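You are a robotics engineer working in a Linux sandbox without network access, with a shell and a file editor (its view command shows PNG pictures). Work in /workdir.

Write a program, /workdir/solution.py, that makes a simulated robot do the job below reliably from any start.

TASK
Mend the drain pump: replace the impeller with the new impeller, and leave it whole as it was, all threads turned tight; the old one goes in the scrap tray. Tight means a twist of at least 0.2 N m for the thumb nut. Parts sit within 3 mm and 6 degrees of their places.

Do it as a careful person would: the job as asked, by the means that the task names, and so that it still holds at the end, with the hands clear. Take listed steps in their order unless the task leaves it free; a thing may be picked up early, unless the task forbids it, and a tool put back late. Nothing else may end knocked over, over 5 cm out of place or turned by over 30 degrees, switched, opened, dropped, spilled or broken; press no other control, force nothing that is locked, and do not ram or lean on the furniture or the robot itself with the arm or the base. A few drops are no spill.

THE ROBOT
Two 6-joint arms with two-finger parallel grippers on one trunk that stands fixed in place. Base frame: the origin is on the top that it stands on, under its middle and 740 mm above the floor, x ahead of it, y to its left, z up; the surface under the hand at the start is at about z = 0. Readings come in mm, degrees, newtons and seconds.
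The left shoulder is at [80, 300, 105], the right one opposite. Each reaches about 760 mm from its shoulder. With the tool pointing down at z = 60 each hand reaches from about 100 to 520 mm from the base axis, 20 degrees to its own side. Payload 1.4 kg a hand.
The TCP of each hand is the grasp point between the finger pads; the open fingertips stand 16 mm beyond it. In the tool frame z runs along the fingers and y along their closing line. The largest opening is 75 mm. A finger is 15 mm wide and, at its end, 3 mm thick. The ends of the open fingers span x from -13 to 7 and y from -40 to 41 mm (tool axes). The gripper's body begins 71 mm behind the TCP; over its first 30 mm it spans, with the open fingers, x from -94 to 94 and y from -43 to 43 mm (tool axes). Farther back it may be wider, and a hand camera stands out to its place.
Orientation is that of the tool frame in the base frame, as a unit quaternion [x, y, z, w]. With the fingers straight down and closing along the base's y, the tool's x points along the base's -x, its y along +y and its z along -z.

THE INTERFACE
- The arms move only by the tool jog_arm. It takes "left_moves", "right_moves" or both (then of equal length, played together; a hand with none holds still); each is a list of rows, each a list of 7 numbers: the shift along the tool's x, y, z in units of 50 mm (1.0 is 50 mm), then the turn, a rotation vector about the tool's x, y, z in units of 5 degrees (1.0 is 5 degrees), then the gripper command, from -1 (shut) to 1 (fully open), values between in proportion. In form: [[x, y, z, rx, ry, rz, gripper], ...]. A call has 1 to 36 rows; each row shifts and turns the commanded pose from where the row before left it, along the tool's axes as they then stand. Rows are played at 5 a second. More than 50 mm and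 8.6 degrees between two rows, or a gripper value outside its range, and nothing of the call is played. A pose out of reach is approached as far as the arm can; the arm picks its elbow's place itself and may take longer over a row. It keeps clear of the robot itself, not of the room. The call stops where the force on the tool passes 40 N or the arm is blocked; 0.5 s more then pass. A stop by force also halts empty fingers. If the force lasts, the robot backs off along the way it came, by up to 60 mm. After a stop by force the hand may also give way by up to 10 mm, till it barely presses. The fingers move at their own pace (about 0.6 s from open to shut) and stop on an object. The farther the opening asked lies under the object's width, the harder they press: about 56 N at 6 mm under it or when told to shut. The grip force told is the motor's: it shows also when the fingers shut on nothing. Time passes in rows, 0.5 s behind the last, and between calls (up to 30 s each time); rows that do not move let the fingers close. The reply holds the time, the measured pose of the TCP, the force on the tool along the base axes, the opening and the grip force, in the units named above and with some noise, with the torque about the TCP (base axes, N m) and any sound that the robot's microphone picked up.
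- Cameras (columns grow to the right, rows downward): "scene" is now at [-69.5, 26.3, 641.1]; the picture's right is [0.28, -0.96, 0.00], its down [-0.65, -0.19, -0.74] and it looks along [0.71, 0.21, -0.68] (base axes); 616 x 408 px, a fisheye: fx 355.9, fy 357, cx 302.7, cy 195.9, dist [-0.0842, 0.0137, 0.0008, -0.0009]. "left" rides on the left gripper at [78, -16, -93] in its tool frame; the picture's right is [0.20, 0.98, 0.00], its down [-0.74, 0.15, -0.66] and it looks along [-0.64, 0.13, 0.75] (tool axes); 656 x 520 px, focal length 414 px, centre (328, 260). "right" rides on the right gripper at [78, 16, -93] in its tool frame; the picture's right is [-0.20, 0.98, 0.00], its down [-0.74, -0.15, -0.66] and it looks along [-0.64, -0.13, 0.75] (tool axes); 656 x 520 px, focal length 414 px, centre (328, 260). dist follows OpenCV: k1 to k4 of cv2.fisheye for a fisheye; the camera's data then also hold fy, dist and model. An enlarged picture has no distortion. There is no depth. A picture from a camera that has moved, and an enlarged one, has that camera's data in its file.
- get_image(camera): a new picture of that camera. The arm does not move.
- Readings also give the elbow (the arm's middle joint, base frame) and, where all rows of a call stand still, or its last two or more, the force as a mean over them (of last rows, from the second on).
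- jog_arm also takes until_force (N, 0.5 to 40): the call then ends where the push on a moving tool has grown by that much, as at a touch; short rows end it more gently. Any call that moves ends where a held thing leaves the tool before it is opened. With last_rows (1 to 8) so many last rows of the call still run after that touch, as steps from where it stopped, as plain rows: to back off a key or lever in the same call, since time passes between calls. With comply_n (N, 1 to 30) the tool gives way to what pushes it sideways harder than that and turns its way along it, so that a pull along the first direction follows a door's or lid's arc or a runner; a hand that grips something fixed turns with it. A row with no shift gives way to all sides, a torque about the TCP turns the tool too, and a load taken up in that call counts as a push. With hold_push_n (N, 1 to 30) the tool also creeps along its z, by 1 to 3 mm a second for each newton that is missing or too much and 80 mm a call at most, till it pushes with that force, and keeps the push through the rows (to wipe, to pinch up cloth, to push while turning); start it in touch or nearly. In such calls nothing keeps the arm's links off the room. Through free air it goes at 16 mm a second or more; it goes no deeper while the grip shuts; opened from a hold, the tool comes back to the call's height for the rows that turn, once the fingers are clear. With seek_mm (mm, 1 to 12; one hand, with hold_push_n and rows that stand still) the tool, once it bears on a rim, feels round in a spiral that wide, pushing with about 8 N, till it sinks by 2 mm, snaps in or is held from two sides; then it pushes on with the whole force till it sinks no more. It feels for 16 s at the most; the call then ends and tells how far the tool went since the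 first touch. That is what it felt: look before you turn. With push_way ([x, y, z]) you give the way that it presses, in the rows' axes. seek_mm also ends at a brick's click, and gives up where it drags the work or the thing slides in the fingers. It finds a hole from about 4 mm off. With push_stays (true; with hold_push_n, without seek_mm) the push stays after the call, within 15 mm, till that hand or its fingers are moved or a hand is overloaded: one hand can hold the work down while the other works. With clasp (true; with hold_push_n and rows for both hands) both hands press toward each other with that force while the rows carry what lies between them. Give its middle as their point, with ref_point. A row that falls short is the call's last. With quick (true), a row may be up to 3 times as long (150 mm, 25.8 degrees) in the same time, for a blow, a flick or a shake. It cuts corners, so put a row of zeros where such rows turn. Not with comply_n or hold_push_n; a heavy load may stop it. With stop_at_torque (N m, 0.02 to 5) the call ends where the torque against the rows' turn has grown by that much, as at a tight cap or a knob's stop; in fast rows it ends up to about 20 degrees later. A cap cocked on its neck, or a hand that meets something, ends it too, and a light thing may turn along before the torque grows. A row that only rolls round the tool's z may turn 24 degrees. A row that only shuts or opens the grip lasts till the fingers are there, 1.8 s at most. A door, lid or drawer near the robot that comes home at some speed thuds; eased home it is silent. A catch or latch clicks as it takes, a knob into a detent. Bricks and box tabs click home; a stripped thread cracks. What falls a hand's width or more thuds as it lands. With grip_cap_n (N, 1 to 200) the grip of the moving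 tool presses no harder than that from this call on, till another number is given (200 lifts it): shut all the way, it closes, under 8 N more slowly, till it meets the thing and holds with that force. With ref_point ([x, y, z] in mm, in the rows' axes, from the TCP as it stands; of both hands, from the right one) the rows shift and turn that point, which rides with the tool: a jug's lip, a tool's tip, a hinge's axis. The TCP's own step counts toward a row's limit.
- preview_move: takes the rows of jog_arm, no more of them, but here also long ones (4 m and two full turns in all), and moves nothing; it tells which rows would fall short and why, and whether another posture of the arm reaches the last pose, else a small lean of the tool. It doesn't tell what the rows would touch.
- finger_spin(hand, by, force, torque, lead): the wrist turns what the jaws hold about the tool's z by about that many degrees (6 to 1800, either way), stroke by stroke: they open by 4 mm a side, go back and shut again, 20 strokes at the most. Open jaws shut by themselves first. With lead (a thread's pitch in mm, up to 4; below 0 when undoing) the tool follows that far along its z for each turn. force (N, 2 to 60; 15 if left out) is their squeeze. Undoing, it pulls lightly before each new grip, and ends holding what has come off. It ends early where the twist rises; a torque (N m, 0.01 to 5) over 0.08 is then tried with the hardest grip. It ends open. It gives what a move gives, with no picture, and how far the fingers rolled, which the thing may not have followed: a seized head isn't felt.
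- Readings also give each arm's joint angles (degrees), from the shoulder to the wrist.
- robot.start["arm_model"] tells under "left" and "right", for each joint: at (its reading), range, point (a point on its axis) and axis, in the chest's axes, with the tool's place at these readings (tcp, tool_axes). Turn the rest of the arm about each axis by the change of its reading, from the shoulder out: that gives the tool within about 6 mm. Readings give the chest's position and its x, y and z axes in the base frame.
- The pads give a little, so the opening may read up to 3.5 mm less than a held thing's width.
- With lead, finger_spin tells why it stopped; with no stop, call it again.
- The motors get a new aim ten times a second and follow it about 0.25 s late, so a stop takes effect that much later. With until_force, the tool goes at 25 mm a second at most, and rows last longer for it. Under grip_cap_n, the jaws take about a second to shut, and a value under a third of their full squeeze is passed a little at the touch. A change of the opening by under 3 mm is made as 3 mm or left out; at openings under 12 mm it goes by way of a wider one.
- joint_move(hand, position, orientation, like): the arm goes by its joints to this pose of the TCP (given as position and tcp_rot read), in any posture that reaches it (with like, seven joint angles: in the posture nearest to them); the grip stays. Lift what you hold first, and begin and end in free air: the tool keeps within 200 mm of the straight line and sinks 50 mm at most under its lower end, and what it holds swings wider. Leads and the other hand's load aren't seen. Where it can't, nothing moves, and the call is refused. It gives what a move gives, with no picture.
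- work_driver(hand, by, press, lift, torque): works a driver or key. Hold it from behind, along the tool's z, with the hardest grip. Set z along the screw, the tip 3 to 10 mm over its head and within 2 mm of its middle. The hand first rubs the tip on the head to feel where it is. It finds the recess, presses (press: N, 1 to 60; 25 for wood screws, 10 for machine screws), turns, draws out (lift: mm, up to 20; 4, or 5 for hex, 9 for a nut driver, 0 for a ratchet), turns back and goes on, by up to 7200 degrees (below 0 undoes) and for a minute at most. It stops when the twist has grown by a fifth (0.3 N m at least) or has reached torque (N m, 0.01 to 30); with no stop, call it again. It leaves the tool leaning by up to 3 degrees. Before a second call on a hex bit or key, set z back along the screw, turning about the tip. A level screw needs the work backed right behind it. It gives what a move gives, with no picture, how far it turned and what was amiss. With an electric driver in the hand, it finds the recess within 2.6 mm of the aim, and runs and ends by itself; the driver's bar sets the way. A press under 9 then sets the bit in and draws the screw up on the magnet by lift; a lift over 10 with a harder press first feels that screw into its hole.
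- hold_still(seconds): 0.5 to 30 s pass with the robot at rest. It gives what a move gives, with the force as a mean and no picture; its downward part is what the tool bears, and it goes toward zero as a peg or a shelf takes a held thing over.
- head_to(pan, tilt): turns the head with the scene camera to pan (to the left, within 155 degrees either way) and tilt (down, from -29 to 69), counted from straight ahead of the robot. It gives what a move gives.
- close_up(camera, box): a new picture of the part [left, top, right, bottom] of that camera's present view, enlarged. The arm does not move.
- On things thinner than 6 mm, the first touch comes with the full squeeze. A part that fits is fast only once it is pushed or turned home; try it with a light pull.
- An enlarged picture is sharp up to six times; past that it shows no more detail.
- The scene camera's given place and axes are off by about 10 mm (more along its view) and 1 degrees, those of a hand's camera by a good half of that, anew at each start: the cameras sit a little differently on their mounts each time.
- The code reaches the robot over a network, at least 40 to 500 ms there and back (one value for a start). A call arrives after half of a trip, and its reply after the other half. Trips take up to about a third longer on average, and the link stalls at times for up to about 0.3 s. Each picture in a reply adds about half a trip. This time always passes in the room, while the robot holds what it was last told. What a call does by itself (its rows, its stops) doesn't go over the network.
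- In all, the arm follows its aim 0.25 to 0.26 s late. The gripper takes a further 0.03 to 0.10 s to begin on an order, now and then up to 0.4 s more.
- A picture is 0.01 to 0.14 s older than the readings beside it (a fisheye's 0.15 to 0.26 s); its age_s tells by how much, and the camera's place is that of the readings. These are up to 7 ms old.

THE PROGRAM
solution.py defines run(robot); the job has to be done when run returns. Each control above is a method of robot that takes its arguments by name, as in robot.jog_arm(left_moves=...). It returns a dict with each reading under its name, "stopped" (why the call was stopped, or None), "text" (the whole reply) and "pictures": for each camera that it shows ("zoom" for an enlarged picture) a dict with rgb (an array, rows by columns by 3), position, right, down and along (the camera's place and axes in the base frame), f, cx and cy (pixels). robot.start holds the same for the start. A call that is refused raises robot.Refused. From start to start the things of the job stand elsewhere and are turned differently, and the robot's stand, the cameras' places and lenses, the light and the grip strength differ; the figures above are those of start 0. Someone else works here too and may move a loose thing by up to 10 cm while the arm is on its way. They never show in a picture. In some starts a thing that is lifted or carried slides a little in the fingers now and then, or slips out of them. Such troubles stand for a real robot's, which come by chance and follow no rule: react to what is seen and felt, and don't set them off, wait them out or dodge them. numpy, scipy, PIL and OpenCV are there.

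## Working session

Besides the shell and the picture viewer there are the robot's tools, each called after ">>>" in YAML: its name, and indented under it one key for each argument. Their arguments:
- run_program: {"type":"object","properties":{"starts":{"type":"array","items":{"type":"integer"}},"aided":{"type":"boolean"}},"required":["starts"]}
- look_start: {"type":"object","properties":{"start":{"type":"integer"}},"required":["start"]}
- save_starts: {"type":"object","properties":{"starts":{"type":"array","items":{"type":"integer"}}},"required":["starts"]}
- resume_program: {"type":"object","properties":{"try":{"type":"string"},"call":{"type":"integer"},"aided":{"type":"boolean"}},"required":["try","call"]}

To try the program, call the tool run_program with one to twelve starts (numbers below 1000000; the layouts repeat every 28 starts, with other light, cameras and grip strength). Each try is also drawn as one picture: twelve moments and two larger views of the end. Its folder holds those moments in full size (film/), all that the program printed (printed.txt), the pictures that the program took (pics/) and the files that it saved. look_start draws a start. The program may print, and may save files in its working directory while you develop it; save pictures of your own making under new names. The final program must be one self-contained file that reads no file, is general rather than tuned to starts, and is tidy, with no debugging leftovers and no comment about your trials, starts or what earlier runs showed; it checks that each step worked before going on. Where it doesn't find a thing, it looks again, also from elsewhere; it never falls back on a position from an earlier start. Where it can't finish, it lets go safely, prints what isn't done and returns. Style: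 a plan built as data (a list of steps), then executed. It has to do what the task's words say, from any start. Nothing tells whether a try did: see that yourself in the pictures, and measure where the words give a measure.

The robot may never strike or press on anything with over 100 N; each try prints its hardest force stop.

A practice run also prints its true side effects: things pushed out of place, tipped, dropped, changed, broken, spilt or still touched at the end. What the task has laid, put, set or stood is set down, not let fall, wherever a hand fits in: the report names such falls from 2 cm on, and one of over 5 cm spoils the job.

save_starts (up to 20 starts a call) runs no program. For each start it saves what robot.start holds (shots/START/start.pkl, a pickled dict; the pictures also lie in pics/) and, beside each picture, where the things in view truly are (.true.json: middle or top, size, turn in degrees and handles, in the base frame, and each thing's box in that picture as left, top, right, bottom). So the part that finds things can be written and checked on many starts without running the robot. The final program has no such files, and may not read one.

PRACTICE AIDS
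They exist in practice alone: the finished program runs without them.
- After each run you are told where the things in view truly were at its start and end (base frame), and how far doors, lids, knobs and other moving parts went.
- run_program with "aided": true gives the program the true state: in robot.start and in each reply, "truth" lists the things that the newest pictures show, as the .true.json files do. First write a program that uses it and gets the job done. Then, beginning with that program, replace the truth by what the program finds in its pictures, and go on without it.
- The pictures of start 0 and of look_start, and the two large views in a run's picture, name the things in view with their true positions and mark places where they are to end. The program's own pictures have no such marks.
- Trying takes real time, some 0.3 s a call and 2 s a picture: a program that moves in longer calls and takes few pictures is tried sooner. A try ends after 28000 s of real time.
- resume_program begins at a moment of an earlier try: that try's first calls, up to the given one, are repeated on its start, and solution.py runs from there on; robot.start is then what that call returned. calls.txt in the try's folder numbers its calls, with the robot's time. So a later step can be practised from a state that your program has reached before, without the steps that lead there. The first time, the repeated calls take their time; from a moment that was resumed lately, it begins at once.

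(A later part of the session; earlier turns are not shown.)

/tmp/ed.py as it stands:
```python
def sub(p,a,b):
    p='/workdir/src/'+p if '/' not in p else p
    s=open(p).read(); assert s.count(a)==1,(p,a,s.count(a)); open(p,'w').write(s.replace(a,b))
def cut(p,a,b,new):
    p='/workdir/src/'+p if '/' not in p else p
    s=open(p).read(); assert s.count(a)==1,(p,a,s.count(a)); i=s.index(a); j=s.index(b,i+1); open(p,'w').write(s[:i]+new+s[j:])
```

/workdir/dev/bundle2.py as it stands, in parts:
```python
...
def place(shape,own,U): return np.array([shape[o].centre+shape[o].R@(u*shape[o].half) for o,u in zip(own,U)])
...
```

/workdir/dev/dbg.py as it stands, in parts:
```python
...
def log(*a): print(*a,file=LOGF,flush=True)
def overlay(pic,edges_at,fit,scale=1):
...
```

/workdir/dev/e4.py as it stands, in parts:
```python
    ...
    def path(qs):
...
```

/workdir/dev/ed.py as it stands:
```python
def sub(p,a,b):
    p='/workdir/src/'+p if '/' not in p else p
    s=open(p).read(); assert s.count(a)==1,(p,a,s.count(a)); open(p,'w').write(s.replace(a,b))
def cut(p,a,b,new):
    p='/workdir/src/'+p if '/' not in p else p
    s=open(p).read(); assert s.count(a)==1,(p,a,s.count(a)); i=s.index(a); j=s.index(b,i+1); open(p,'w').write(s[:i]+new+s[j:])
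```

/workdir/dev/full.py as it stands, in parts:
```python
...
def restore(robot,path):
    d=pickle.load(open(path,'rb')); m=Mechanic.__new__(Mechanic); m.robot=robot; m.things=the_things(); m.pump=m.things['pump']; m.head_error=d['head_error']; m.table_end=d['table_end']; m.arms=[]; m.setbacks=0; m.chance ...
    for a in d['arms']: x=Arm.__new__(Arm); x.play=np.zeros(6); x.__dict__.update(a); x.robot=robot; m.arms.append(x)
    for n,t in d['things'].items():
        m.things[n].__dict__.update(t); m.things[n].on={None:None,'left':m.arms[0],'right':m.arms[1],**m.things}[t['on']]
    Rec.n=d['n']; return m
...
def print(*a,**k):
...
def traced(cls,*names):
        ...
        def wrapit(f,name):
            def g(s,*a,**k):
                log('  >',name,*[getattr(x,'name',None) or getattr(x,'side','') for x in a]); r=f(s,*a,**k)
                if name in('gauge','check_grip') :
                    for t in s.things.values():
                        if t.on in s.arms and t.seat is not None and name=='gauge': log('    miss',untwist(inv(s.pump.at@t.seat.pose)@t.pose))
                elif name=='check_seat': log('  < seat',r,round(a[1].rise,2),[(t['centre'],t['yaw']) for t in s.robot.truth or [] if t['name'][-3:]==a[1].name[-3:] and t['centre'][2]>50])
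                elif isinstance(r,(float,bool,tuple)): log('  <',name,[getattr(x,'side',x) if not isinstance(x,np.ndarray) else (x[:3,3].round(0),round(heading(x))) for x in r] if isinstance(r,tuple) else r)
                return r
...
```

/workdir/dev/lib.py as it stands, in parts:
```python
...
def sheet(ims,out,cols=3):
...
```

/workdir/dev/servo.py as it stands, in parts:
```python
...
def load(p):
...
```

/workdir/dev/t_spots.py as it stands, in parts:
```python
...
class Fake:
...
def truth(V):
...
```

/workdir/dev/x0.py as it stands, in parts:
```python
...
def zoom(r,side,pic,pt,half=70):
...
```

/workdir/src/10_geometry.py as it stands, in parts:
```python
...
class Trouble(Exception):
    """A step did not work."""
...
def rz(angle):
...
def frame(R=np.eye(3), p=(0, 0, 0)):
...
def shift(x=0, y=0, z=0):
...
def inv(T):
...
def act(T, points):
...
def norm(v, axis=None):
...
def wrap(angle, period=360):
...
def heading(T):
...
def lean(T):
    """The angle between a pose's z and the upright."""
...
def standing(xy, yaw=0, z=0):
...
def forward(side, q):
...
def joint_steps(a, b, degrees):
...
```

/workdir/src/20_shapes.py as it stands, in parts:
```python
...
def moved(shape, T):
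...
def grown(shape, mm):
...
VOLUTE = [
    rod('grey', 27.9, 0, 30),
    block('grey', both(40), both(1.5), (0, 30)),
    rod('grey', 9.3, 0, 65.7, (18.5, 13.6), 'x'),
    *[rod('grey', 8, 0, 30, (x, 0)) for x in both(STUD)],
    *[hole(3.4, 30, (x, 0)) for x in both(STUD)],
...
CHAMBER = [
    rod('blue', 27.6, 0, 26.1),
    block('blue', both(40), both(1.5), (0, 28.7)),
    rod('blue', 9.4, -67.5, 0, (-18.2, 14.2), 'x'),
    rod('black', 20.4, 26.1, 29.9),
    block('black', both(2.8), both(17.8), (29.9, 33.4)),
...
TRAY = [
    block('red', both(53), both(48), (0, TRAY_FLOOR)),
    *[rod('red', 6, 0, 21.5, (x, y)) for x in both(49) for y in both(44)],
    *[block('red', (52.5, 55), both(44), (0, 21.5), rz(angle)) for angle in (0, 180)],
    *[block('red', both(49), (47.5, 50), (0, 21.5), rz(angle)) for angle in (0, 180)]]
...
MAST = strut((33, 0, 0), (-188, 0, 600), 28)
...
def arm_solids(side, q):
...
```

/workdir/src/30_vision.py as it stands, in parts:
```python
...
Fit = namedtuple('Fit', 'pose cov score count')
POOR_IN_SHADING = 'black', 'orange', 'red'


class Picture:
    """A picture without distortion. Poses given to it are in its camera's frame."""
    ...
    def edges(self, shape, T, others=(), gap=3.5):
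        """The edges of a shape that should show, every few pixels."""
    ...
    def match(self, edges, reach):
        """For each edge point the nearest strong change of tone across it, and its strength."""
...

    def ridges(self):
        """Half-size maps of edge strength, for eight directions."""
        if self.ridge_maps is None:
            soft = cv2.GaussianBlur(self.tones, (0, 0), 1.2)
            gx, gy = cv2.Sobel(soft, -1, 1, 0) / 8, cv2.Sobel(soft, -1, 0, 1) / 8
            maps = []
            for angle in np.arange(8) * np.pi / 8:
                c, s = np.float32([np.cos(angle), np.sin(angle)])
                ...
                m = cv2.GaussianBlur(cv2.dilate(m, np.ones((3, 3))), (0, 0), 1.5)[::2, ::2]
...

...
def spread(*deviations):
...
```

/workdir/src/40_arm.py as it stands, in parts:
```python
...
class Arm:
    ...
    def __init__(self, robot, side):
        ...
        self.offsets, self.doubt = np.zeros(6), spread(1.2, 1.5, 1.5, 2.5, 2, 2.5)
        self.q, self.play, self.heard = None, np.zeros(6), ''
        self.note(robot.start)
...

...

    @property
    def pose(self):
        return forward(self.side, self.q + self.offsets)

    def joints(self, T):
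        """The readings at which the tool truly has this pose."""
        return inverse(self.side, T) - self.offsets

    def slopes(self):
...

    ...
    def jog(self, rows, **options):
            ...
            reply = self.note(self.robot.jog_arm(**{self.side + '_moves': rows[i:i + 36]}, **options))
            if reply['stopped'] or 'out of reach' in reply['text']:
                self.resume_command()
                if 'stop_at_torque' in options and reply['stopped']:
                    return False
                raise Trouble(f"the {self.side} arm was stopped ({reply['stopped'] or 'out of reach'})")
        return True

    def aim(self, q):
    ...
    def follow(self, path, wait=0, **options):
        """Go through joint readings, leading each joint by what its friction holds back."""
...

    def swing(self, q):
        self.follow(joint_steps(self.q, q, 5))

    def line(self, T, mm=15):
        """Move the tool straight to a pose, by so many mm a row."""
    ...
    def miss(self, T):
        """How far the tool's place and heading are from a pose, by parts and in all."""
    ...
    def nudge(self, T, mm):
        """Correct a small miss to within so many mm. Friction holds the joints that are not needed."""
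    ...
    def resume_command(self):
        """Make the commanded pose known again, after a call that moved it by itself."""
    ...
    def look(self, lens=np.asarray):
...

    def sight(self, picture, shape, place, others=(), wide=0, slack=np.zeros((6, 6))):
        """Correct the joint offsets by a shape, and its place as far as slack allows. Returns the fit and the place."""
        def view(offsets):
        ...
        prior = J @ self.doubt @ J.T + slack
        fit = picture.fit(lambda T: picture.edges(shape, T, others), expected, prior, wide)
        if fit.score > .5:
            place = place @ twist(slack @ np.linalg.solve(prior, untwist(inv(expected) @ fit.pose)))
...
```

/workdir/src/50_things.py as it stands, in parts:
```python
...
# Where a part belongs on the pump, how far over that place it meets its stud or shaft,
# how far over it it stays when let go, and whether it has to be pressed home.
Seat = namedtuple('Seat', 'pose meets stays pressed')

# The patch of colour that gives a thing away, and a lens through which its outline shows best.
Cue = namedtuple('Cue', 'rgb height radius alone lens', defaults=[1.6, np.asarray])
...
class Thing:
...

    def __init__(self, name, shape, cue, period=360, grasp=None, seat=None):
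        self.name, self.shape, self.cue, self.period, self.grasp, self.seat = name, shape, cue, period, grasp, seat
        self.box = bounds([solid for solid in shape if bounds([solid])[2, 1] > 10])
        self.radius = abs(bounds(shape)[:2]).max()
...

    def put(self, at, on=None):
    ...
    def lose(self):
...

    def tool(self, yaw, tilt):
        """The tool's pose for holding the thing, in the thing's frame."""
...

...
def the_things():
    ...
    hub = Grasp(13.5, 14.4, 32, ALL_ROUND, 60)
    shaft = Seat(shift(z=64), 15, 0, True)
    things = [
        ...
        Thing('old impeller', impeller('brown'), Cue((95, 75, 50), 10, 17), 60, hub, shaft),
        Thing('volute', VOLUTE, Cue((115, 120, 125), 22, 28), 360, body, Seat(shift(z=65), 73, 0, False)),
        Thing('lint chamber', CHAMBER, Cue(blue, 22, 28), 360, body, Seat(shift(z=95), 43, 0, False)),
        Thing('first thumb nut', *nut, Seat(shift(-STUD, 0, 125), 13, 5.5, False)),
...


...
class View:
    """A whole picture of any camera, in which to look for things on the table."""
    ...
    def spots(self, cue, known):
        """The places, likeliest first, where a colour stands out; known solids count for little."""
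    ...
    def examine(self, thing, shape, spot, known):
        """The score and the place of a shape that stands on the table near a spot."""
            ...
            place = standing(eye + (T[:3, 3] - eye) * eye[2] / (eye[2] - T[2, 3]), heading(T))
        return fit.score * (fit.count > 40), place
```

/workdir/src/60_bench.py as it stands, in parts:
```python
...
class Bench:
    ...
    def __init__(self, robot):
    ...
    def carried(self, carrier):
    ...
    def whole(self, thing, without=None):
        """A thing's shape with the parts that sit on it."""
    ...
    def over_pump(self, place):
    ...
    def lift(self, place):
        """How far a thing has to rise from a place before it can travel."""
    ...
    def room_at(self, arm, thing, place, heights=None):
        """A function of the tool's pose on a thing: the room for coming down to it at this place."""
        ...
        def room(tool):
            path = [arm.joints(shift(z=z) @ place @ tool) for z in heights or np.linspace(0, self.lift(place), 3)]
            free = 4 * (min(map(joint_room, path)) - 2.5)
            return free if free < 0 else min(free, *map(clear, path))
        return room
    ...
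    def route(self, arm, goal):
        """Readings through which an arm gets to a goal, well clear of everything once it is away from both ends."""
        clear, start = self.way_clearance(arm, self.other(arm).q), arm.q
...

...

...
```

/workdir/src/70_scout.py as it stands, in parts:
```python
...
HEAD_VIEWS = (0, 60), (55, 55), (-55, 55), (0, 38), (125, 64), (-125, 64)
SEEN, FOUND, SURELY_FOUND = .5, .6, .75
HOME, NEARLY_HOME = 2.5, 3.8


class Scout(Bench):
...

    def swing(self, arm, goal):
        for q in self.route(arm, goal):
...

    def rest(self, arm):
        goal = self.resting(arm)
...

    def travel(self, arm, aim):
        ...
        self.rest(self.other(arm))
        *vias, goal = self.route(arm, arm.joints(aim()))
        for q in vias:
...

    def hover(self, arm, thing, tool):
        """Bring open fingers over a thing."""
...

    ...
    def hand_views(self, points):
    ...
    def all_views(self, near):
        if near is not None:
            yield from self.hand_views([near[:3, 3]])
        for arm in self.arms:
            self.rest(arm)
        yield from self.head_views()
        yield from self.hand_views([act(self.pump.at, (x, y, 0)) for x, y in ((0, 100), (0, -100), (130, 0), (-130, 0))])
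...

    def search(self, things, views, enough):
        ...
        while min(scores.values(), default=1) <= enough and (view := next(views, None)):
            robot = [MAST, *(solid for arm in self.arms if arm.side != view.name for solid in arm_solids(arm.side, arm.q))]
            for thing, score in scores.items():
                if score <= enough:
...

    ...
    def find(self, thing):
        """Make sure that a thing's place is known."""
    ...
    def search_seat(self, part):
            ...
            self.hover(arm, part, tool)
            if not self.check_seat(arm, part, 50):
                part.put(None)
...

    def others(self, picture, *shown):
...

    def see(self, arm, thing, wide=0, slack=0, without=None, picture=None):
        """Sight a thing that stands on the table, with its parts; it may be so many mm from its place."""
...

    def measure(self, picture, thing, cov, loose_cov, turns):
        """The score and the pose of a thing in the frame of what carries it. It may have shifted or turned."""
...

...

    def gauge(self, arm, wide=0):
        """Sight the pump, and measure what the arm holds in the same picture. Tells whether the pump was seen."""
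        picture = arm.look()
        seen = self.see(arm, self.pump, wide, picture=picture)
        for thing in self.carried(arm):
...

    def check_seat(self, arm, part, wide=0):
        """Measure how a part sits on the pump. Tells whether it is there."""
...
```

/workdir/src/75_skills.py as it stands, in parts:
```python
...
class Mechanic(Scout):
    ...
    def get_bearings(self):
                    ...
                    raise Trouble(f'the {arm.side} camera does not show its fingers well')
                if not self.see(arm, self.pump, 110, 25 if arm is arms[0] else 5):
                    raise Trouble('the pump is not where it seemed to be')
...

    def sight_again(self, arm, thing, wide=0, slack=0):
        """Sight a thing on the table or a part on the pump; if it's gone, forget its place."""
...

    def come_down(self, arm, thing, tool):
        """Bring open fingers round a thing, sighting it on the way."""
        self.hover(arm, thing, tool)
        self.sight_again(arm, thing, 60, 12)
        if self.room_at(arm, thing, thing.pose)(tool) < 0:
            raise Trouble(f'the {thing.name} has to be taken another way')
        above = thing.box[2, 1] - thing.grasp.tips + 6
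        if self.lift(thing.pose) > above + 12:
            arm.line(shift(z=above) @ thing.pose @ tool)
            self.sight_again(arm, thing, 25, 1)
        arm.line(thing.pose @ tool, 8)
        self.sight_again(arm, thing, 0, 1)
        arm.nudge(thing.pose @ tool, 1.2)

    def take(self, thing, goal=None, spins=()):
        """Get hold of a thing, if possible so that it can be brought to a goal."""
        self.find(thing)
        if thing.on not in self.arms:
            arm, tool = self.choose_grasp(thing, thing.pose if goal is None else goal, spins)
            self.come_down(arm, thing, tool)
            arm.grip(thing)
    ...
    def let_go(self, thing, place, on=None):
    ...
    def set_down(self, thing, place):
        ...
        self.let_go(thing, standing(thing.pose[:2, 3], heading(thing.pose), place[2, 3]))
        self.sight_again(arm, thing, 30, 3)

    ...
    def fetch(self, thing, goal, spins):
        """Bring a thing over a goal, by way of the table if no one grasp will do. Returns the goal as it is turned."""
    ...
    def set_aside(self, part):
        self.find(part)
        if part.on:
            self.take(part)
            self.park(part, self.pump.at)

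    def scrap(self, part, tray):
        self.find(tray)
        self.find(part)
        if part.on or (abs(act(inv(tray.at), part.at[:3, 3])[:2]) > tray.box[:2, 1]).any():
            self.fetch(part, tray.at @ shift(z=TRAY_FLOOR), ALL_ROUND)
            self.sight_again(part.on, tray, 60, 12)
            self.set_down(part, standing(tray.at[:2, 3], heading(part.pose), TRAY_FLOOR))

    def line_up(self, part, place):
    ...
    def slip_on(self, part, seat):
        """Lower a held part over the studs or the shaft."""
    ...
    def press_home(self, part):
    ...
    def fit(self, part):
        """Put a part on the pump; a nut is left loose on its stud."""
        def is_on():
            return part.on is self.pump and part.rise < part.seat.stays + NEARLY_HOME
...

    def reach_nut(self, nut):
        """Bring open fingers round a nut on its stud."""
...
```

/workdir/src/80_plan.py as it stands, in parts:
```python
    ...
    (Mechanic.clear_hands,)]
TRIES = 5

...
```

```bash
cd /workdir && cp -r src /tmp/src_031 && PYTHONPATH=dev python - <<'E'
from ed import *
# --- vision: support of a shape's edges
sub('30_vision.py','''    def ridges(self):''','''    def support(self, edges):
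        """Roughly, how many more edge points the picture bears out than not."""
        if not len(edges.points):
            return 0
        goals, strength = self.match(edges, 3)
        return (strength * (norm(goals - edges.pixels, 1) < 2) - .45) @ edges.weights

    def ridges(self):''')
sub('30_vision.py',"POOR_IN_SHADING = 'black', 'orange', 'red'\n","POOR_IN_SHADING = 'black', 'orange', 'red'\nSEEN, FOUND, SURELY_FOUND = .5, .6, .75  # scores of a fit\n")
sub('70_scout.py',"SEEN, FOUND, SURELY_FOUND = .5, .6, .75\n","")
# --- arm: narrow fit first, remember stops
sub('40_arm.py','''    def sight(self, picture, shape, place, others=(), wide=0, slack=np.zeros((6, 6))):''','''    def sight(self, picture, shape, place, others, wide, slack):''')
sub('40_arm.py','''        fit = picture.fit(lambda T: picture.edges(shape, T, others), expected, prior, wide)
        if fit.score > .5:''','''        edges_at = partial(picture.edges, shape, others=others)
        fit = picture.fit(edges_at, expected, prior)
        if fit.score < SURELY_FOUND:
            fit = picture.fit(edges_at, expected, prior, wide)
        if fit.score > SEEN:''')
sub('40_arm.py',"self.q, self.play, self.heard = None, np.zeros(6), ''","self.q, self.play, self.heard, self.dead_ends = None, np.zeros(6), '', []")
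sub('40_arm.py','''            if reply['stopped'] or 'out of reach' in reply['text']:
                self.resume_command()
                if 'stop_at_torque' in options and reply['stopped']:
                    return False
                raise Trouble(f"the {self.side} arm was stopped ({reply['stopped'] or 'out of reach'})")
        return True''','''            if reply['stopped']:
                self.resume_command()
                if 'stop_at_torque' in options:
                    return False
                raise Trouble(reply['stopped'])
            if 'out of reach' in reply['text']:
                self.resume_command()
                self.dead_ends.append(self.q)
                raise Trouble(f'the {self.side} arm cannot go on this way')
        return True''')
sub('40_arm.py','''    def swing(self, q):
        self.follow(joint_steps(self.q, q, 5))

''','')
sub('60_bench.py','''            free = 4 * (min(map(joint_room, path)) - 2.5)
''','''            free = min([4 * (min(map(joint_room, path)) - 2.5),
                        *(abs(q - end).max() / 2 - 4 for q in path for end in arm.dead_ends)])
''')
# --- route gives the whole way
sub('60_bench.py','''        """Readings through which an arm gets to a goal, well clear of everything once it is away from both ends."""''','''        """The corners of an arm's way to a goal, well clear of everything once it is away from both ends."""''')
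cut('70_scout.py','''    def swing(self, arm, goal):''','''    def rest(self, arm):''','''    def way(self, arm, goal):
        """Readings, one for each row, that take an arm to a goal; it goes slower with a load."""
        corners, pace = [arm.q, *self.route(arm, goal)], 3 if self.carried(arm) else 5
        return [q for a, b in zip(corners, corners[1:]) for q in joint_steps(a, b, pace)]

    def swing(self, arm, goal):
        arm.follow(self.way(arm, goal))

''')
cut('70_scout.py','''        *vias, goal = self.route(arm, arm.joints(aim()))''','''    def hover(''','''        way = self.way(arm, arm.joints(aim()))
        far = [i for i, q in enumerate(way) if norm((forward(arm.side, q + arm.offsets) - aim())[:3, 3]) > 50]
        if far and self.over_pump(aim()):
            arm.follow(way[:far[-1] + 1])
            self.gauge(arm, 50)
            way = way[far[-1] + 1:] + arm.joints(aim()) - way[-1]
        arm.follow(way)

''')
# --- searching
sub('70_scout.py','''        if near is not None:
            yield from self.hand_views([near[:3, 3]])
''','''        if near is not None:
            arm = min(self.arms, key=lambda arm: norm((arm.pose - near)[:3, 3]))
            yield View(self.robot, arm.side, arm.pose @ arm.eye)
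            yield from self.hand_views([near[:3, 3]])
''')
sub('70_scout.py','''            robot = [MAST, *(solid for arm in self.arms if arm.side != view.name for solid in arm_solids(arm.side, arm.q))]
''','''            arms = [solid for arm in self.arms if arm.side != view.name for solid in arm_solids(arm.side, arm.q)]
            robot = [MAST, *grown(arms, -14)]
''')
sub('50_things.py','''        return fit.score * (fit.count > 40), place''','''        in_sight = fit.count / max(len(picture.edges(shape, fit.pose).points), 80)
        return fit.score * min(in_sight / .6, 1), place''')
# --- spouts, pressed seats
sub('50_things.py','''    def __init__(self, name, shape, cue, period=360, grasp=None, seat=None):
        self.name, self.shape, self.cue, self.period, self.grasp, self.seat = name, shape, cue, period, grasp, seat
''','''    def __init__(self, name, shape, cue, period=360, grasp=None, seat=None, spout=None):
        self.name, self.shape, self.cue, self.period = name, shape, cue, period
        self.grasp, self.seat, self.spout = grasp, seat, spout
''')
sub('50_things.py','''    def tool(self, yaw, tilt):''','''    @property
    def in_place(self):
        """Whether it sits on the pump, the right way round and as low as it can be put."""
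        if not isinstance(self.on, Thing) or self.spout and abs(heading(self.at)) > 90:
            return False
        return self.rise < (1 if self.seat.pressed else self.seat.stays + NEARLY_HOME)

    def tool(self, yaw, tilt):''')
sub('50_things.py',"Seat = namedtuple('Seat', 'pose meets stays pressed')\n","Seat = namedtuple('Seat', 'pose meets stays pressed')\nHOME, NEARLY_HOME = 2.5, 3.8\n")
sub('70_scout.py',"HOME, NEARLY_HOME = 2.5, 3.8\n","")
sub('50_things.py',"# how far over it it stays when let go, and whether it has to be pressed home.","# how far over it it comes to rest, and whether it has to be pressed home from there.")
sub('50_things.py',"Seat(shift(z=64), 15, 0, True)","Seat(shift(z=64), 15, 3.5, True)")
sub('50_things.py',"360, body, Seat(shift(z=65), 73, 0, False)),","360, body, Seat(shift(z=65), 73, 0, False), VOLUTE[2]),")
sub('50_things.py',"360, body, Seat(shift(z=95), 43, 0, False)),","360, body, Seat(shift(z=95), 43, 0, False), CHAMBER[2]),")
sub('70_scout.py','''            if not self.check_seat(arm, part, 50):''','''            if not self.check_seat(arm, arm.look(), part, 50):''')
cut('70_scout.py','''    def see(self, arm, thing''','''    def measure(self''','''    def see(self, arm, picture, thing, wide, slack=0, without=None):
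        """Sight a thing on the table with its parts; it may be so many pixels or mm from its place."""
        parts = [part for part in self.carried(thing) if part is not without]
        fit, thing.at = arm.sight(picture, self.whole(thing, without), thing.at, self.others(picture, thing, *parts),
                                  wide, spread(slack, slack, 0, 0, 0, slack / 3))
        return fit.score > SEEN

    def faces_back(self, picture, thing):
        """Tells whether a housing's spout shows on the side opposite to where it is expected."""
        poses = [inv(picture.camera) @ thing.pose @ frame(rz(turn)) for turn in (0, 180)]
        ahead, back = (picture.support(picture.edges([thing.spout], T, [(thing.shape, T)])) for T in poses)
        return back > ahead + 15

''')
sub('70_scout.py','''    def gauge(self, arm, wide=0):''','''    def gauge(self, arm, wide=30):''')
sub('70_scout.py','''self.see(arm, self.pump, wide, picture=picture)''','''self.see(arm, picture, self.pump, wide)''')
s=open('/workdir/src/70_scout.py').read(); i=s.index('    def check_seat(')
open('/workdir/src/70_scout.py','w').write(s[:i]+'''    def check_seat(self, arm, picture, part, wide):
        """Measure how a part sits on the pump: an impeller's heading, or else the height. Tells whether it is there."""
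        if not self.see(arm, picture, self.pump, wide, without=part):
            raise Trouble('the pump is not seen')
        turns = map(rz, range(-30, 30, 10) if part.seat.pressed else [0])
        score, at = self.measure(picture, part, spread(.8, .8, 2, .3, .3, 3), spread(1, 1, 6, 1, 1, 4), turns)
        if score > SEEN and part.seat.pressed:
            part.at = frame(rz(heading(at)), part.at[:3, 3])
        elif score > SEEN:
            rise = at[2, 3] - part.seat.pose[2, 3]
            rise = max(rise, 0) if part.seat.stays or rise > HOME else 0
            part.at = shift(z=rise - part.rise) @ part.at
        return score > SEEN

    def sight_again(self, arm, thing, wide=30, slack=0):
        """Sight a thing on the table or a part on the pump; if it's gone, forget its place."""
        picture = arm.look(thing.cue.lens)
        if thing.on is self.pump:
            there = self.check_seat(arm, picture, thing, wide)
        else:
            there = self.see(arm, picture, thing, wide, slack)
        if not there:
            thing.not_at.append(thing.pose)
            thing.lose()
            raise Trouble(f'the {thing.name} is not where it was')
        if thing.spout and self.faces_back(picture, thing):
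            thing.at = thing.at @ frame(rz(180))
            raise Trouble(f'the {thing.name} faces the other way')


''')
cut('75_skills.py','''    def sight_again(''','''    def take(''','''    def come_down(self, arm, thing, tool):
        """Bring open fingers round a thing, sighting it on the way."""
        def at(height):
            return shift(z=height) @ thing.pose @ tool

        self.hover(arm, thing, tool)
        self.sight_again(arm, thing, 60, 12)
        if self.room_at(arm, thing, thing.pose)(tool) < 0:
            raise Trouble(f'the {thing.name} has to be taken another way')
        above, top = thing.box[2, 1] - thing.grasp.tips + 6, self.lift(thing.pose)
        if top > above + 12 or arm.miss(at(top))[1] > 3:
            arm.line(at(min(above, top)))
            self.sight_again(arm, thing, slack=1)
        arm.line(at(0), 8)
        self.sight_again(arm, thing, slack=1)
        if arm.pose[2, 3] > at(7)[2, 3]:
            raise Trouble(f'the fingers do not get round the {thing.name}')
        arm.nudge(at(0), 1.2)

''')
sub('75_skills.py',"if not self.see(arm, self.pump, 110, 25 if arm is arms[0] else 5):","if not self.see(arm, arm.look(), self.pump, 110, 25 if arm is arms[0] else 5):")
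sub('75_skills.py',"self.sight_again(arm, thing, 30, 3)","self.sight_again(arm, thing, slack=3)")
cut('75_skills.py','''        def is_on():''','''    def reach_nut(''','''        self.find(part)
        if not part.in_place:
            seat = self.fetch(part, self.pump.at @ part.seat.pose, range(0, 360, part.period))
            arm, arm.heard = part.on, ''
            self.slip_on(part, seat)
            if part.seat.pressed:
                self.press_home(part)
            self.let_go(part, seat @ shift(z=0 if part.seat.pressed else part.seat.stays), self.pump)
            self.sight_again(arm, part)
            if not part.in_place:
                raise Trouble(f'the {part.name} sits too high')

''')
sub('80_plan.py','TRIES = 5','TRIES = 8')
sub('/workdir/dev/full.py',"elif name=='check_seat': log('  < seat',r,round(a[1].rise,2),[(t['centre'],t['yaw']) for t in s.robot.truth or [] if t['name'][-3:]==a[1].name[-3:] and t['centre'][2]>50])","elif name=='check_seat': log('  < seat',r,round(a[2].rise,2),[(t['centre'],t['yaw']) for t in s.robot.truth or [] if t['name'][-3:]==a[2].name[-3:] and t['centre'][2]>50])")
sub('/workdir/dev/full.py',"x.play=np.zeros(6);","x.play=np.zeros(6); x.dead_ends=[];")
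sub('/workdir/dev/offline.py',"x.play=np.zeros(6);","x.play=np.zeros(6); x.dead_ends=[];")
E
grep -n "arm.swing\|\.see(\|check_seat(" src/*.py; cat dev/t_spots.py
```

```text
src/70_scout.py:101:            if not self.check_seat(arm, arm.look(), part, 50):
src/70_scout.py:150:        seen = self.see(arm, picture, self.pump, wide)
src/70_scout.py:155:    def check_seat(self, arm, picture, part, wide):
src/70_scout.py:157:        if not self.see(arm, picture, self.pump, wide, without=part):
src/70_scout.py:173:            there = self.check_seat(arm, picture, thing, wide)
src/70_scout.py:175:            there = self.see(arm, picture, thing, wide, slack)
src/75_skills.py:52:                if not self.see(arm, arm.look(), self.pump, 110, 25 if arm is arms[0] else 5):
import sys,re; sys.path.insert(0,'/workdir/dev'); from lib import *
class Fake:
    def __init__(s,V): s.V=V
    def get_image(s,camera): return {'pictures':{'scene':s.V['scene']}}
    def close_up(s,camera,box): return {'pictures':{'zoom':s.zoom}}
TH=the_things(); NAMES={'pump':'pump volute','scrap tray':'scrap tray','leaflet':'pump leaflet','new impeller':'new impeller'}
WHOLE=BASE+moved(VOLUTE,shift(z=65))+moved(CHAMBER,shift(z=95))+moved(NUT,shift(STUD,0,125))+moved(NUT,shift(-STUD,0,125))
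def truth(V):
    t={t['name']:t for t in V['truth']}; o={}
    for n,m in NAMES.items():
        if m in t: o[n]=standing(t[m]['centre'],t[m]['yaw'])@{'pump':shift(-6),'leaflet':shift(y=-96.5)}.get(n,np.eye(4))
    return o
if __name__=='__main__':
  for s in eval(sys.argv[1]):
    V=pickle.load(open(f'dev/survey/{s}.pkl','rb'))['views'][0]; r=Fake(V); v=View(r,'scene'); tr=truth(V)
    known=sum((arm_solids(k,q) for k,q in V['q'].items()),[]); line=f'{s:2d}'
    for n in NAMES:
        if n not in tr: continue
        th=TH[n]; sp=v.spots(th.cue,known); shape=WHOLE if n=='pump' else th.shape
        c=act(tr[n],(0,52,0) if n=='leaflet' else (0,0,0))
        d=[norm((p-c)[:2]) for p in sp]; k=next((i for i,x in enumerate(d) if x<40+th.cue.radius),None)
        line+=f' | {n[:5]} {k}/{len(sp)}'
        if k is not None:
            line+=f' d{d[k]:.0f}'
            if len(sys.argv)>2:
                r.zoom=V['zooms'][NAMES[n]]; t0=time.time(); sc,P=v.examine(th,shape,sp[k],known); e=P[:2,3]-tr[n][:2,3]
                line+=f' s{sc:.2f} e{e[0]:.0f},{e[1]:.0f},{wrap(heading(P)-heading(tr[n]),th.period if n!='leaflet' else 360):.0f} {time.time()-t0:.0f}s'
        known=known+moved(shape,tr[n])
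    print(line,flush=True)
```

```bash
cd /workdir && PYTHONPATH=dev python - <<'E'
from ed import *
sub('70_scout.py',"        way = self.way(arm, arm.joints(aim()))\n","        way = np.array(self.way(arm, arm.joints(aim())))\n")
sub('/workdir/dev/t_spots.py',"known=sum((arm_solids(k,q) for k,q in V['q'].items()),[])","known=[MAST]+grown(sum((arm_solids(k,q) for k,q in V['q'].items()),[]),-14)")
E
(python dev/t_spots.py 'range(0,9)' 1 > /tmp/s1.txt & python dev/t_spots.py 'range(9,18)' 1 > /tmp/s2.txt; wait); cat /tmp/s1.txt /tmp/s2.txt
```

```text
 0 | pump 0/3 d35 s0.82 e7,-1,-1 8s | scrap 0/1 d16 s0.80 e4,1,-1 3s | leafl 0/3 d48 s0.83 e10,-3,-0 2s | new i 0/40 d7 s0.82 e5,2,-0 2s
 1 | pump 0/4 d43 s0.83 e2,5,1 7s | scrap 0/1 d5 s0.86 e5,3,1 4s | leafl 0/2 d53 s0.93 e9,4,1 2s | new i 0/28 d1 s0.81 e-1,3,1 2s
 2 | pump 0/8 d38 s0.80 e-1,8,-0 8s | scrap 0/1 d14 s0.78 e-3,4,0 4s | leafl 0/2 d78 s0.84 e6,7,0 2s
 3 | pump 0/4 d30 s0.81 e4,1,0 7s | scrap 0/1 d15 s0.84 e3,-7,0 3s | leafl 0/3 d59 s0.96 e11,3,0 2s | new i 0/37 d4 s0.84 e-2,-5,1 2s
 4 | pump 0/3 d28 s0.84 e11,-9,0 7s | scrap 0/1 d18 s0.71 e16,-21,-1 3s | leafl 0/3 d73 s0.80 e68,3,1 2s | new i 0/32 d13 s0.79 e2,-18,0 2s
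 5 | pump 0/3 d31 s0.84 e4,0,1 7s | scrap 0/1 d8 s0.88 e5,3,0 4s | leafl 0/2 d55 s0.84 e5,6,1 2s | new i 0/34 d5 s0.88 e6,1,1 2s
 6 | pump 0/5 d43 s0.86 e1,2,0 7s | scrap 0/1 d16 s0.92 e3,-6,0 4s | leafl 0/4 d52 s0.86 e12,-3,0 2s | new i 0/25 d4 s0.70 e1,5,-0 2s
 7 | pump 0/7 d16 s0.87 e12,-19,-1 7s | scrap 0/1 d36 s0.80 e10,-15,-1 3s | leafl 0/2 d64 s0.81 e13,-20,-1 2s | new i 1/45 d17 s0.82 e13,-13,-1 2s
 8 | pump 0/2 d56 s0.81 e-16,7,0 8s | scrap 0/1 d11 s0.86 e-15,2,0 4s | leafl 0/4 d82 s0.93 e-11,6,1 2s | new i 0/40 d21 s0.88 e-19,3,0 2s
 9 | pump 0/6 d30 s0.78 e-3,-6,-0 7s | scrap 0/1 d10 s0.77 e2,-2,-1 4s | new i 0/49 d10 s0.84 e-5,-6,-0 2s
10 | pump 0/5 d51 s0.79 e-33,-6,-0 8s | scrap 0/1 d16 s0.91 e-34,-7,-0 4s | leafl 0/3 d118 s0.95 e-31,-10,-0 2s | new i 0/43 d37 s0.74 e-32,-9,-0 2s
11 | pump 0/5 d25 s0.83 e9,-12,0 7s | scrap 0/1 d33 s0.83 e11,-3,-0 4s | leafl 0/2 d92 s0.83 e9,-14,0 2s | new i 0/43 d9 s0.78 e9,-7,0 2s
12 | pump 0/7 d44 s0.80 e-18,-5,0 7s | scrap 0/1 d27 s0.75 e-17,-5,-0 3s | leafl 1/2 d67 s0.84 e-16,-8,-0 2s | new i 0/32 d18 s0.83 e-18,-5,-0 2s
13 | pump 0/7 d40 s0.81 e9,14,1 7s | scrap 0/1 d35 s0.81 e10,15,1 3s | leafl 1/3 d77 s0.85 e4,25,-5 2s | new i 0/26 d12 s0.74 e10,13,2 2s
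14 | pump 0/4 d35 s0.79 e8,-0,1 7s | scrap 0/1 d15 s0.72 e10,-3,0 3s | leafl 0/2 d57 s0.91 e15,1,1 2s | new i 0/30 d7 s0.77 e12,-1,1 2s
15 | pump 0/6 d30 s0.78 e4,4,0 8s | scrap 0/1 d15 s0.85 e5,-3,-1 4s | leafl 1/3 d21 s0.86 e13,6,0 2s | new i 0/32 d4 s0.74 e0,-4,0 2s
16 | pump 0/5 d22 s0.90 e12,-9,-0 7s | scrap 0/1 d44 s0.39 e11,-17,-0 3s | leafl 0/2 d77 s0.85 e22,-2,-1 2s | new i 1/33 d19 s0.73 e13,-13,0 2s
17 | pump 0/3 d28 s0.85 e10,-0,1 7s | scrap 0/1 d1 s0.92 e11,2,0 4s | leafl 0/2 d48 s0.86 e12,1,0 2s | new i 0/26 d14 s0.90 e12,-0,0 2s
```

```bash
cd /workdir && cat > /tmp/t2.py <<'E'
import sys; sys.path.insert(0,'/workdir/dev'); sys.argv=['x']; from t_spots import *
ims=[]
for s in (4,13,2):
    V=pickle.load(open(f'dev/survey/{s}.pkl','rb'))['views'][0]; r=Fake(V); v=View(r,'scene'); tr=truth(V)
    known=[MAST]+grown(sum((arm_solids(k,q) for k,q in V['q'].items()),[]),-14)+moved(WHOLE,tr['pump'])+moved(TRAY,tr['scrap tray'])
    th=TH['leaflet']; sp=v.spots(th.cue,known); r.zoom=V['zooms']['pump leaflet']
    for k in sp[:2]:
        sc,P=v.examine(th,th.shape,k,known); print(s,k,sc,P[:2,3],heading(P),tr['leaflet'][:2,3],heading(tr['leaflet']))
        p=Picture(r.zoom); ims.append(overlay(p,lambda T:p.edges(th.shape,T,[(known,inv(v.camera))]),inv(v.camera)@P))
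sheet(ims,'/tmp/a.png')
E
python /tmp/t2.py; grep -h "leaflet" runs/031_start32/log.txt | grep TRUTH | head -1 | grep -o "('pump leaflet[^)]*)"
```

```text
4 [490. -60. 100.] 0.7984172467431977 [ 525.33 -133.48] -83.05278756009606 [ 457.03 -136.09] -84.0
4 [ -80. -510.  100.] 0.0 [ -80. -510.] -179.3597875882308 [ 457.03 -136.09] -84.0
13 [ -50. -480.  100.] 0.0 [ -50. -480.] -175.7227167082529 [428.63 -11.95] -93.0
13 [460.  60. 100.] 0.8459148560332246 [432.29  13.31] -98.23761601332112 [428.63 -11.95] -93.0
2 [430.  60. 100.] 0.8446115288220551 [386.52 -10.91] -89.79049522965931 [380.5 -18. ] -90.0
2 [ -80. -480.  100.] 0.0 [ -80. -480.] -179.31950284041315 [380.5 -18. ] -90.0
('pump leaflet', [553.0, -126.0, 133.0], -84.0, 0)
```

View /tmp/a.png

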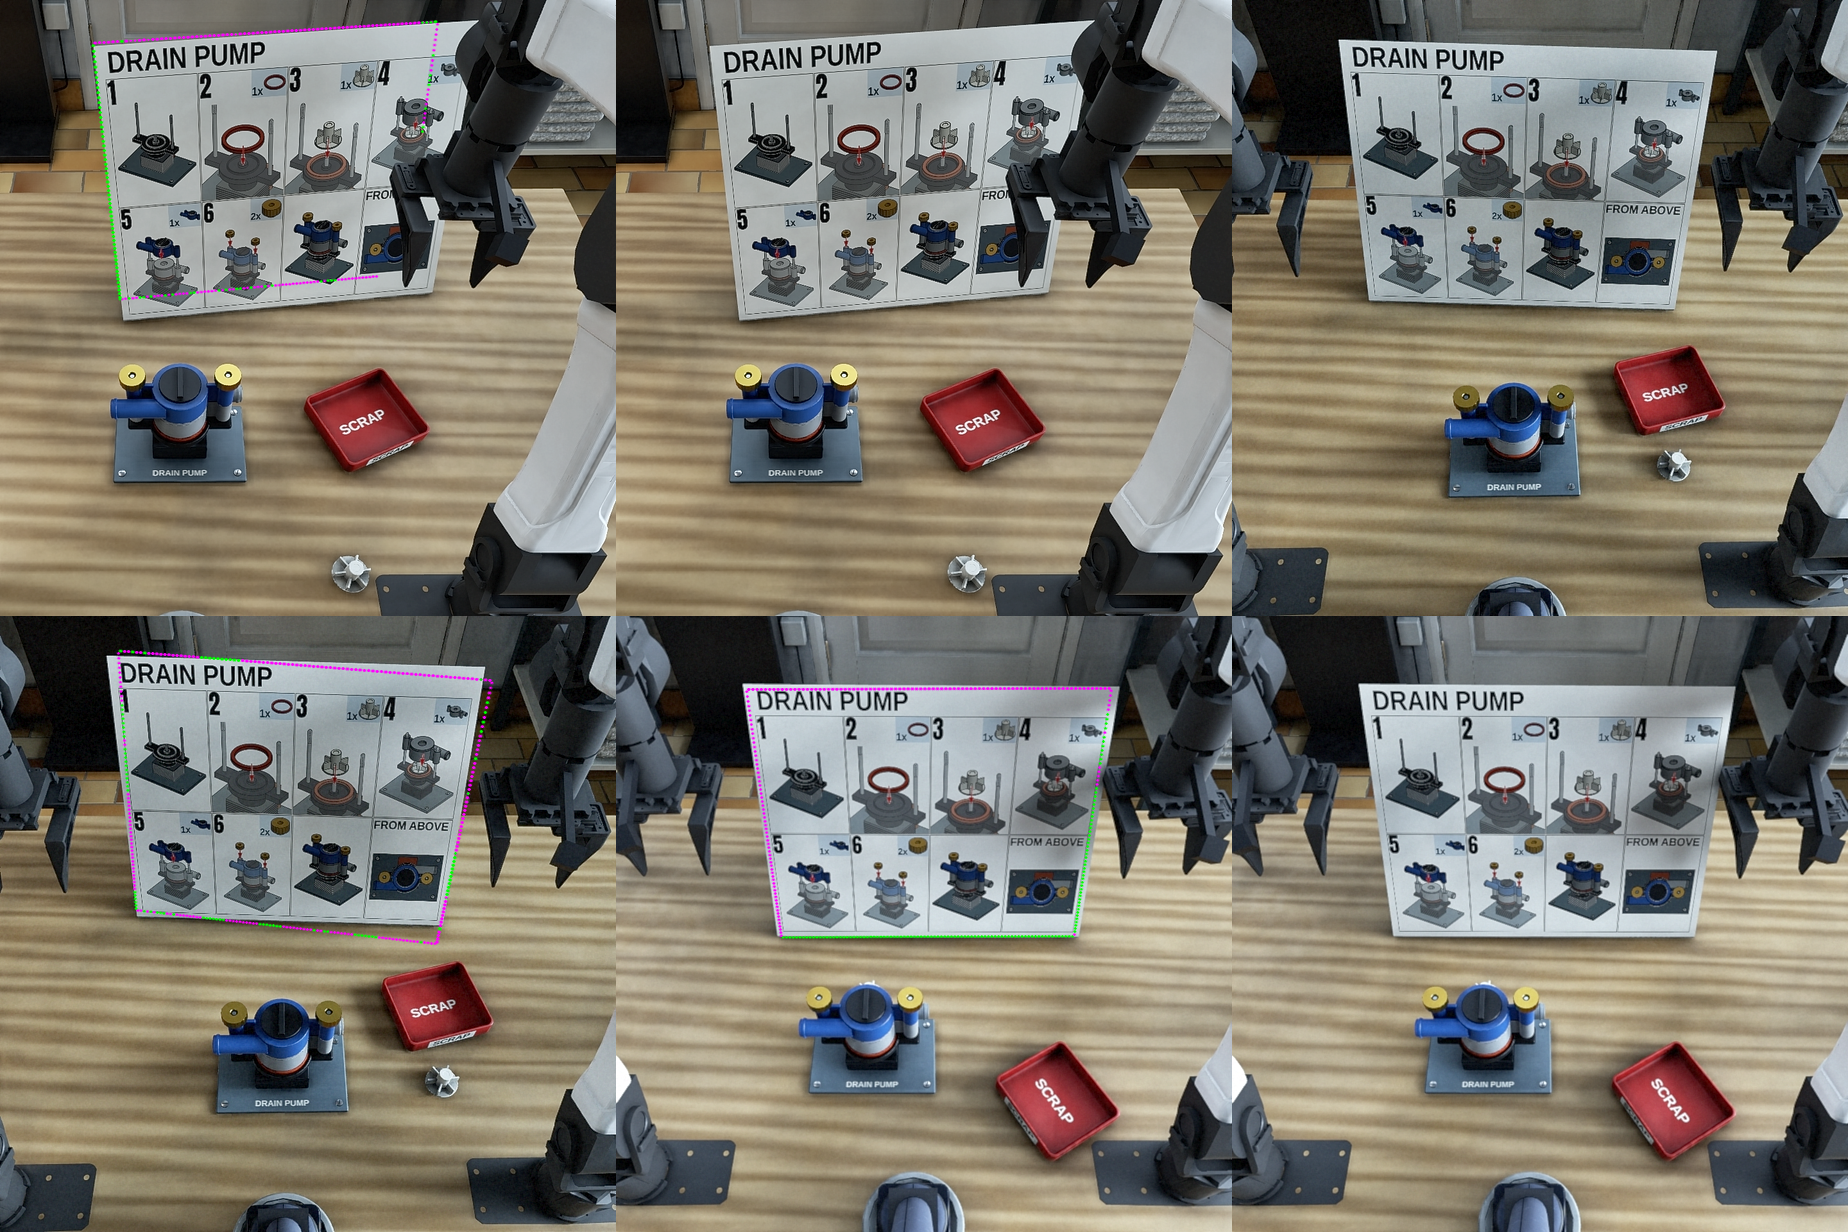

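```bash
cd /workdir && cat > /tmp/t3.py <<'E'
import sys; sys.path.insert(0,'/workdir/dev'); rng_=eval(sys.argv[1]); sys.argv=['x']; from t_spots import *
for s in rng_:
    V=pickle.load(open(f'dev/survey/{s}.pkl','rb'))['views'][0]; r=Fake(V); v=View(r,'scene'); tr=truth(V)
    if 'leaflet' not in tr: continue
    known=[MAST]+grown(sum((arm_solids(k,q) for k,q in V['q'].items()),[]),-14)+moved(WHOLE,tr['pump'])+moved(TRAY,tr['scrap tray'])
    th=TH['leaflet']; sp=v.spots(th.cue,known); r.zoom=V['zooms']['pump leaflet']; c=act(tr['leaflet'],(0,52,0))
    spot=min(sp,key=lambda p:norm((p-c)[:2])); line=f'{s:2d}'
    for cov in (spread(25,25,15,2,2,10),spread(25,25,5,.3,.3,10),spread(25,25,3,.1,.1,10),spread(25,25,1,.05,.05,10)):
        data=dict(r.zoom,rgb=th.cue.lens(r.zoom['rgb'])); eye=v.camera[:3,3]; others,away=[(known,inv(v.camera))],spot-eye
        place=standing(spot,np.degrees(np.arctan2(away[1],away[0]))-90); rough=Picture(data,min(1,70*norm(away)/th.radius/data['f']))
        for picture,reach,scales,turns in ((rough,40+th.cue.radius,(1,),np.arange(-60,60,10)),(Picture(data),8+th.radius/8,(.975,1,1.025),[0])):
            fit=picture.fit(lambda T:picture.edges(th.shape,T,others),inv(v.camera)@place,cov,reach*picture.f/norm(away),scales,map(rz,turns))
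            T=v.camera@fit.pose; place=standing(eye+(T[:3,3]-eye)*eye[2]/(eye[2]-T[2,3]),heading(T))
        e=place[:2,3]-tr['leaflet'][:2,3]; line+=f' | s{fit.score:.2f} e{e[0]:4.0f},{e[1]:4.0f},{wrap(heading(place)-heading(tr["leaflet"])):4.1f} z{T[2,3]:4.0f} l{lean(T):4.1f}'
    print(line,flush=True)
E
(python /tmp/t3.py 'range(0,9)' > /tmp/s1.txt & python /tmp/t3.py 'range(9,18)' > /tmp/s2.txt; wait); cat /tmp/s1.txt /tmp/s2.txt
```

```text
 0 | s0.83 e  10,  -3,-0.4 z  -9 l 3.9 | s0.84 e  10,  -6,-0.6 z  -8 l 0.2 | s0.84 e  10,  -6,-0.9 z  -8 l 0.0 | s0.80 e   2,  -1,-1.1 z  -0 l 0.0
 1 | s0.93 e   9,   4, 0.7 z   2 l 0.9 | s0.93 e   9,   3, 1.4 z   2 l 0.5 | s0.84 e   9,   1, 2.3 z   2 l 0.0 | s0.80 e  11,   1, 2.4 z   0 l 0.0
 2 | s0.84 e   6,   7, 0.2 z   8 l 3.0 | s0.84 e   6,  11,-0.1 z   7 l 0.3 | s0.84 e   7,  11,-0.5 z   7 l 0.1 | s0.65 e  13,  15,-0.7 z   1 l 0.0
 3 | s0.96 e  11,   3, 0.2 z  14 l 0.7 | s0.96 e  11,   3, 0.6 z  14 l 0.4 | s0.86 e  13,   2, 1.4 z  12 l 0.0 | s0.74 e  26,  -3, 1.4 z  -0 l 0.0
 4 | s0.80 e  68,   3, 0.9 z  -4 l 0.4 | s0.80 e  68,   3, 1.3 z  -4 l 0.1 | s0.79 e  68,   2, 1.4 z  -3 l 0.0 | s0.77 e  64,   1, 1.4 z   0 l 0.0
 5 | s0.84 e   5,   6, 0.7 z -14 l 3.7 | s0.86 e   5,   0,-0.0 z -14 l 0.4 | s0.72 e   2,   3,-0.9 z -12 l 0.0 | s0.67 e -10,   9,-0.8 z  -0 l 0.0
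 6 | s0.86 e  12,  -3, 0.4 z  12 l 0.7 | s0.84 e  13,  -3, 0.6 z  12 l 0.4 | s0.78 e  11,   5, 1.3 z  11 l 0.0 | s0.61 e  22,  14, 1.4 z   0 l 0.0
 7 | s0.81 e  13, -20,-0.8 z -16 l 4.0 | s0.84 e  13, -26,-0.3 z -15 l 0.4 | s0.78 e   5, -23, 0.6 z  -7 l 0.0 | s0.65 e  -3, -19, 0.5 z  -0 l 0.0
 8 | s0.93 e -11,   6, 1.1 z   6 l 2.2 | s0.89 e -11,   5, 1.0 z   6 l 0.0 | s0.89 e -11,   5, 1.0 z   6 l 0.0 | s0.89 e -10,   4, 1.0 z   4 l 0.0
10 | s0.95 e -31, -10,-0.4 z   2 l 1.9 | s0.88 e -31,  -9, 0.3 z   3 l 0.6 | s0.74 e -29, -10, 1.4 z   1 l 0.0 | s0.75 e -28, -10, 1.5 z   0 l 0.0
11 | s0.83 e   9, -14, 0.2 z -28 l 2.7 | s0.73 e -14,  -4, 1.0 z  -5 l 0.0 | s0.72 e -20,  -1, 0.9 z   1 l 0.0 | s0.71 e -19,  -1, 0.9 z   0 l 0.0
12 | s0.84 e -16,  -8,-0.2 z  -8 l 0.5 | s0.84 e -16,  -8,-0.1 z  -8 l 0.1 | s0.84 e -16,  -8, 0.1 z  -8 l 0.0 | s0.75 e -23,  -6, 0.2 z  -2 l 0.0
13 | s0.85 e   4,  25,-5.2 z   6 l 2.8 | s0.84 e  14,  21, 1.0 z  -3 l 0.5 | s0.80 e   6,  19,-0.1 z   4 l 0.0 | s0.77 e   7,  19,-0.2 z   3 l 0.0
14 | s0.91 e  15,   1, 0.8 z   2 l 0.6 | s0.90 e  15,  -0, 0.8 z   2 l 0.1 | s0.90 e  15,  -0, 1.0 z   2 l 0.0 | s0.90 e  15,  -0, 1.0 z   2 l 0.0
15 | s0.86 e  13,   6, 0.1 z  13 l 0.9 | s0.86 e  13,   7,-0.0 z  13 l 0.2 | s0.86 e  13,   7,-0.3 z  13 l 0.1 | s0.65 e  29,  15,-0.5 z  -0 l 0.0
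16 | s0.85 e  22,  -2,-0.5 z  14 l 1.3 | s0.84 e  22,  -0,-0.7 z  13 l 0.2 | s0.84 e  22,   0,-0.8 z  13 l 0.0 | s0.64 e  37,   7,-1.0 z   0 l 0.0
17 | s0.86 e  12,   1, 0.1 z -10 l 2.8 | s0.77 e   5,   3,-0.8 z  -5 l 0.1 | s0.77 e   5,   3,-0.8 z  -5 l 0.0 | s0.77 e   4,   3,-0.8 z  -3 l 0.0
```

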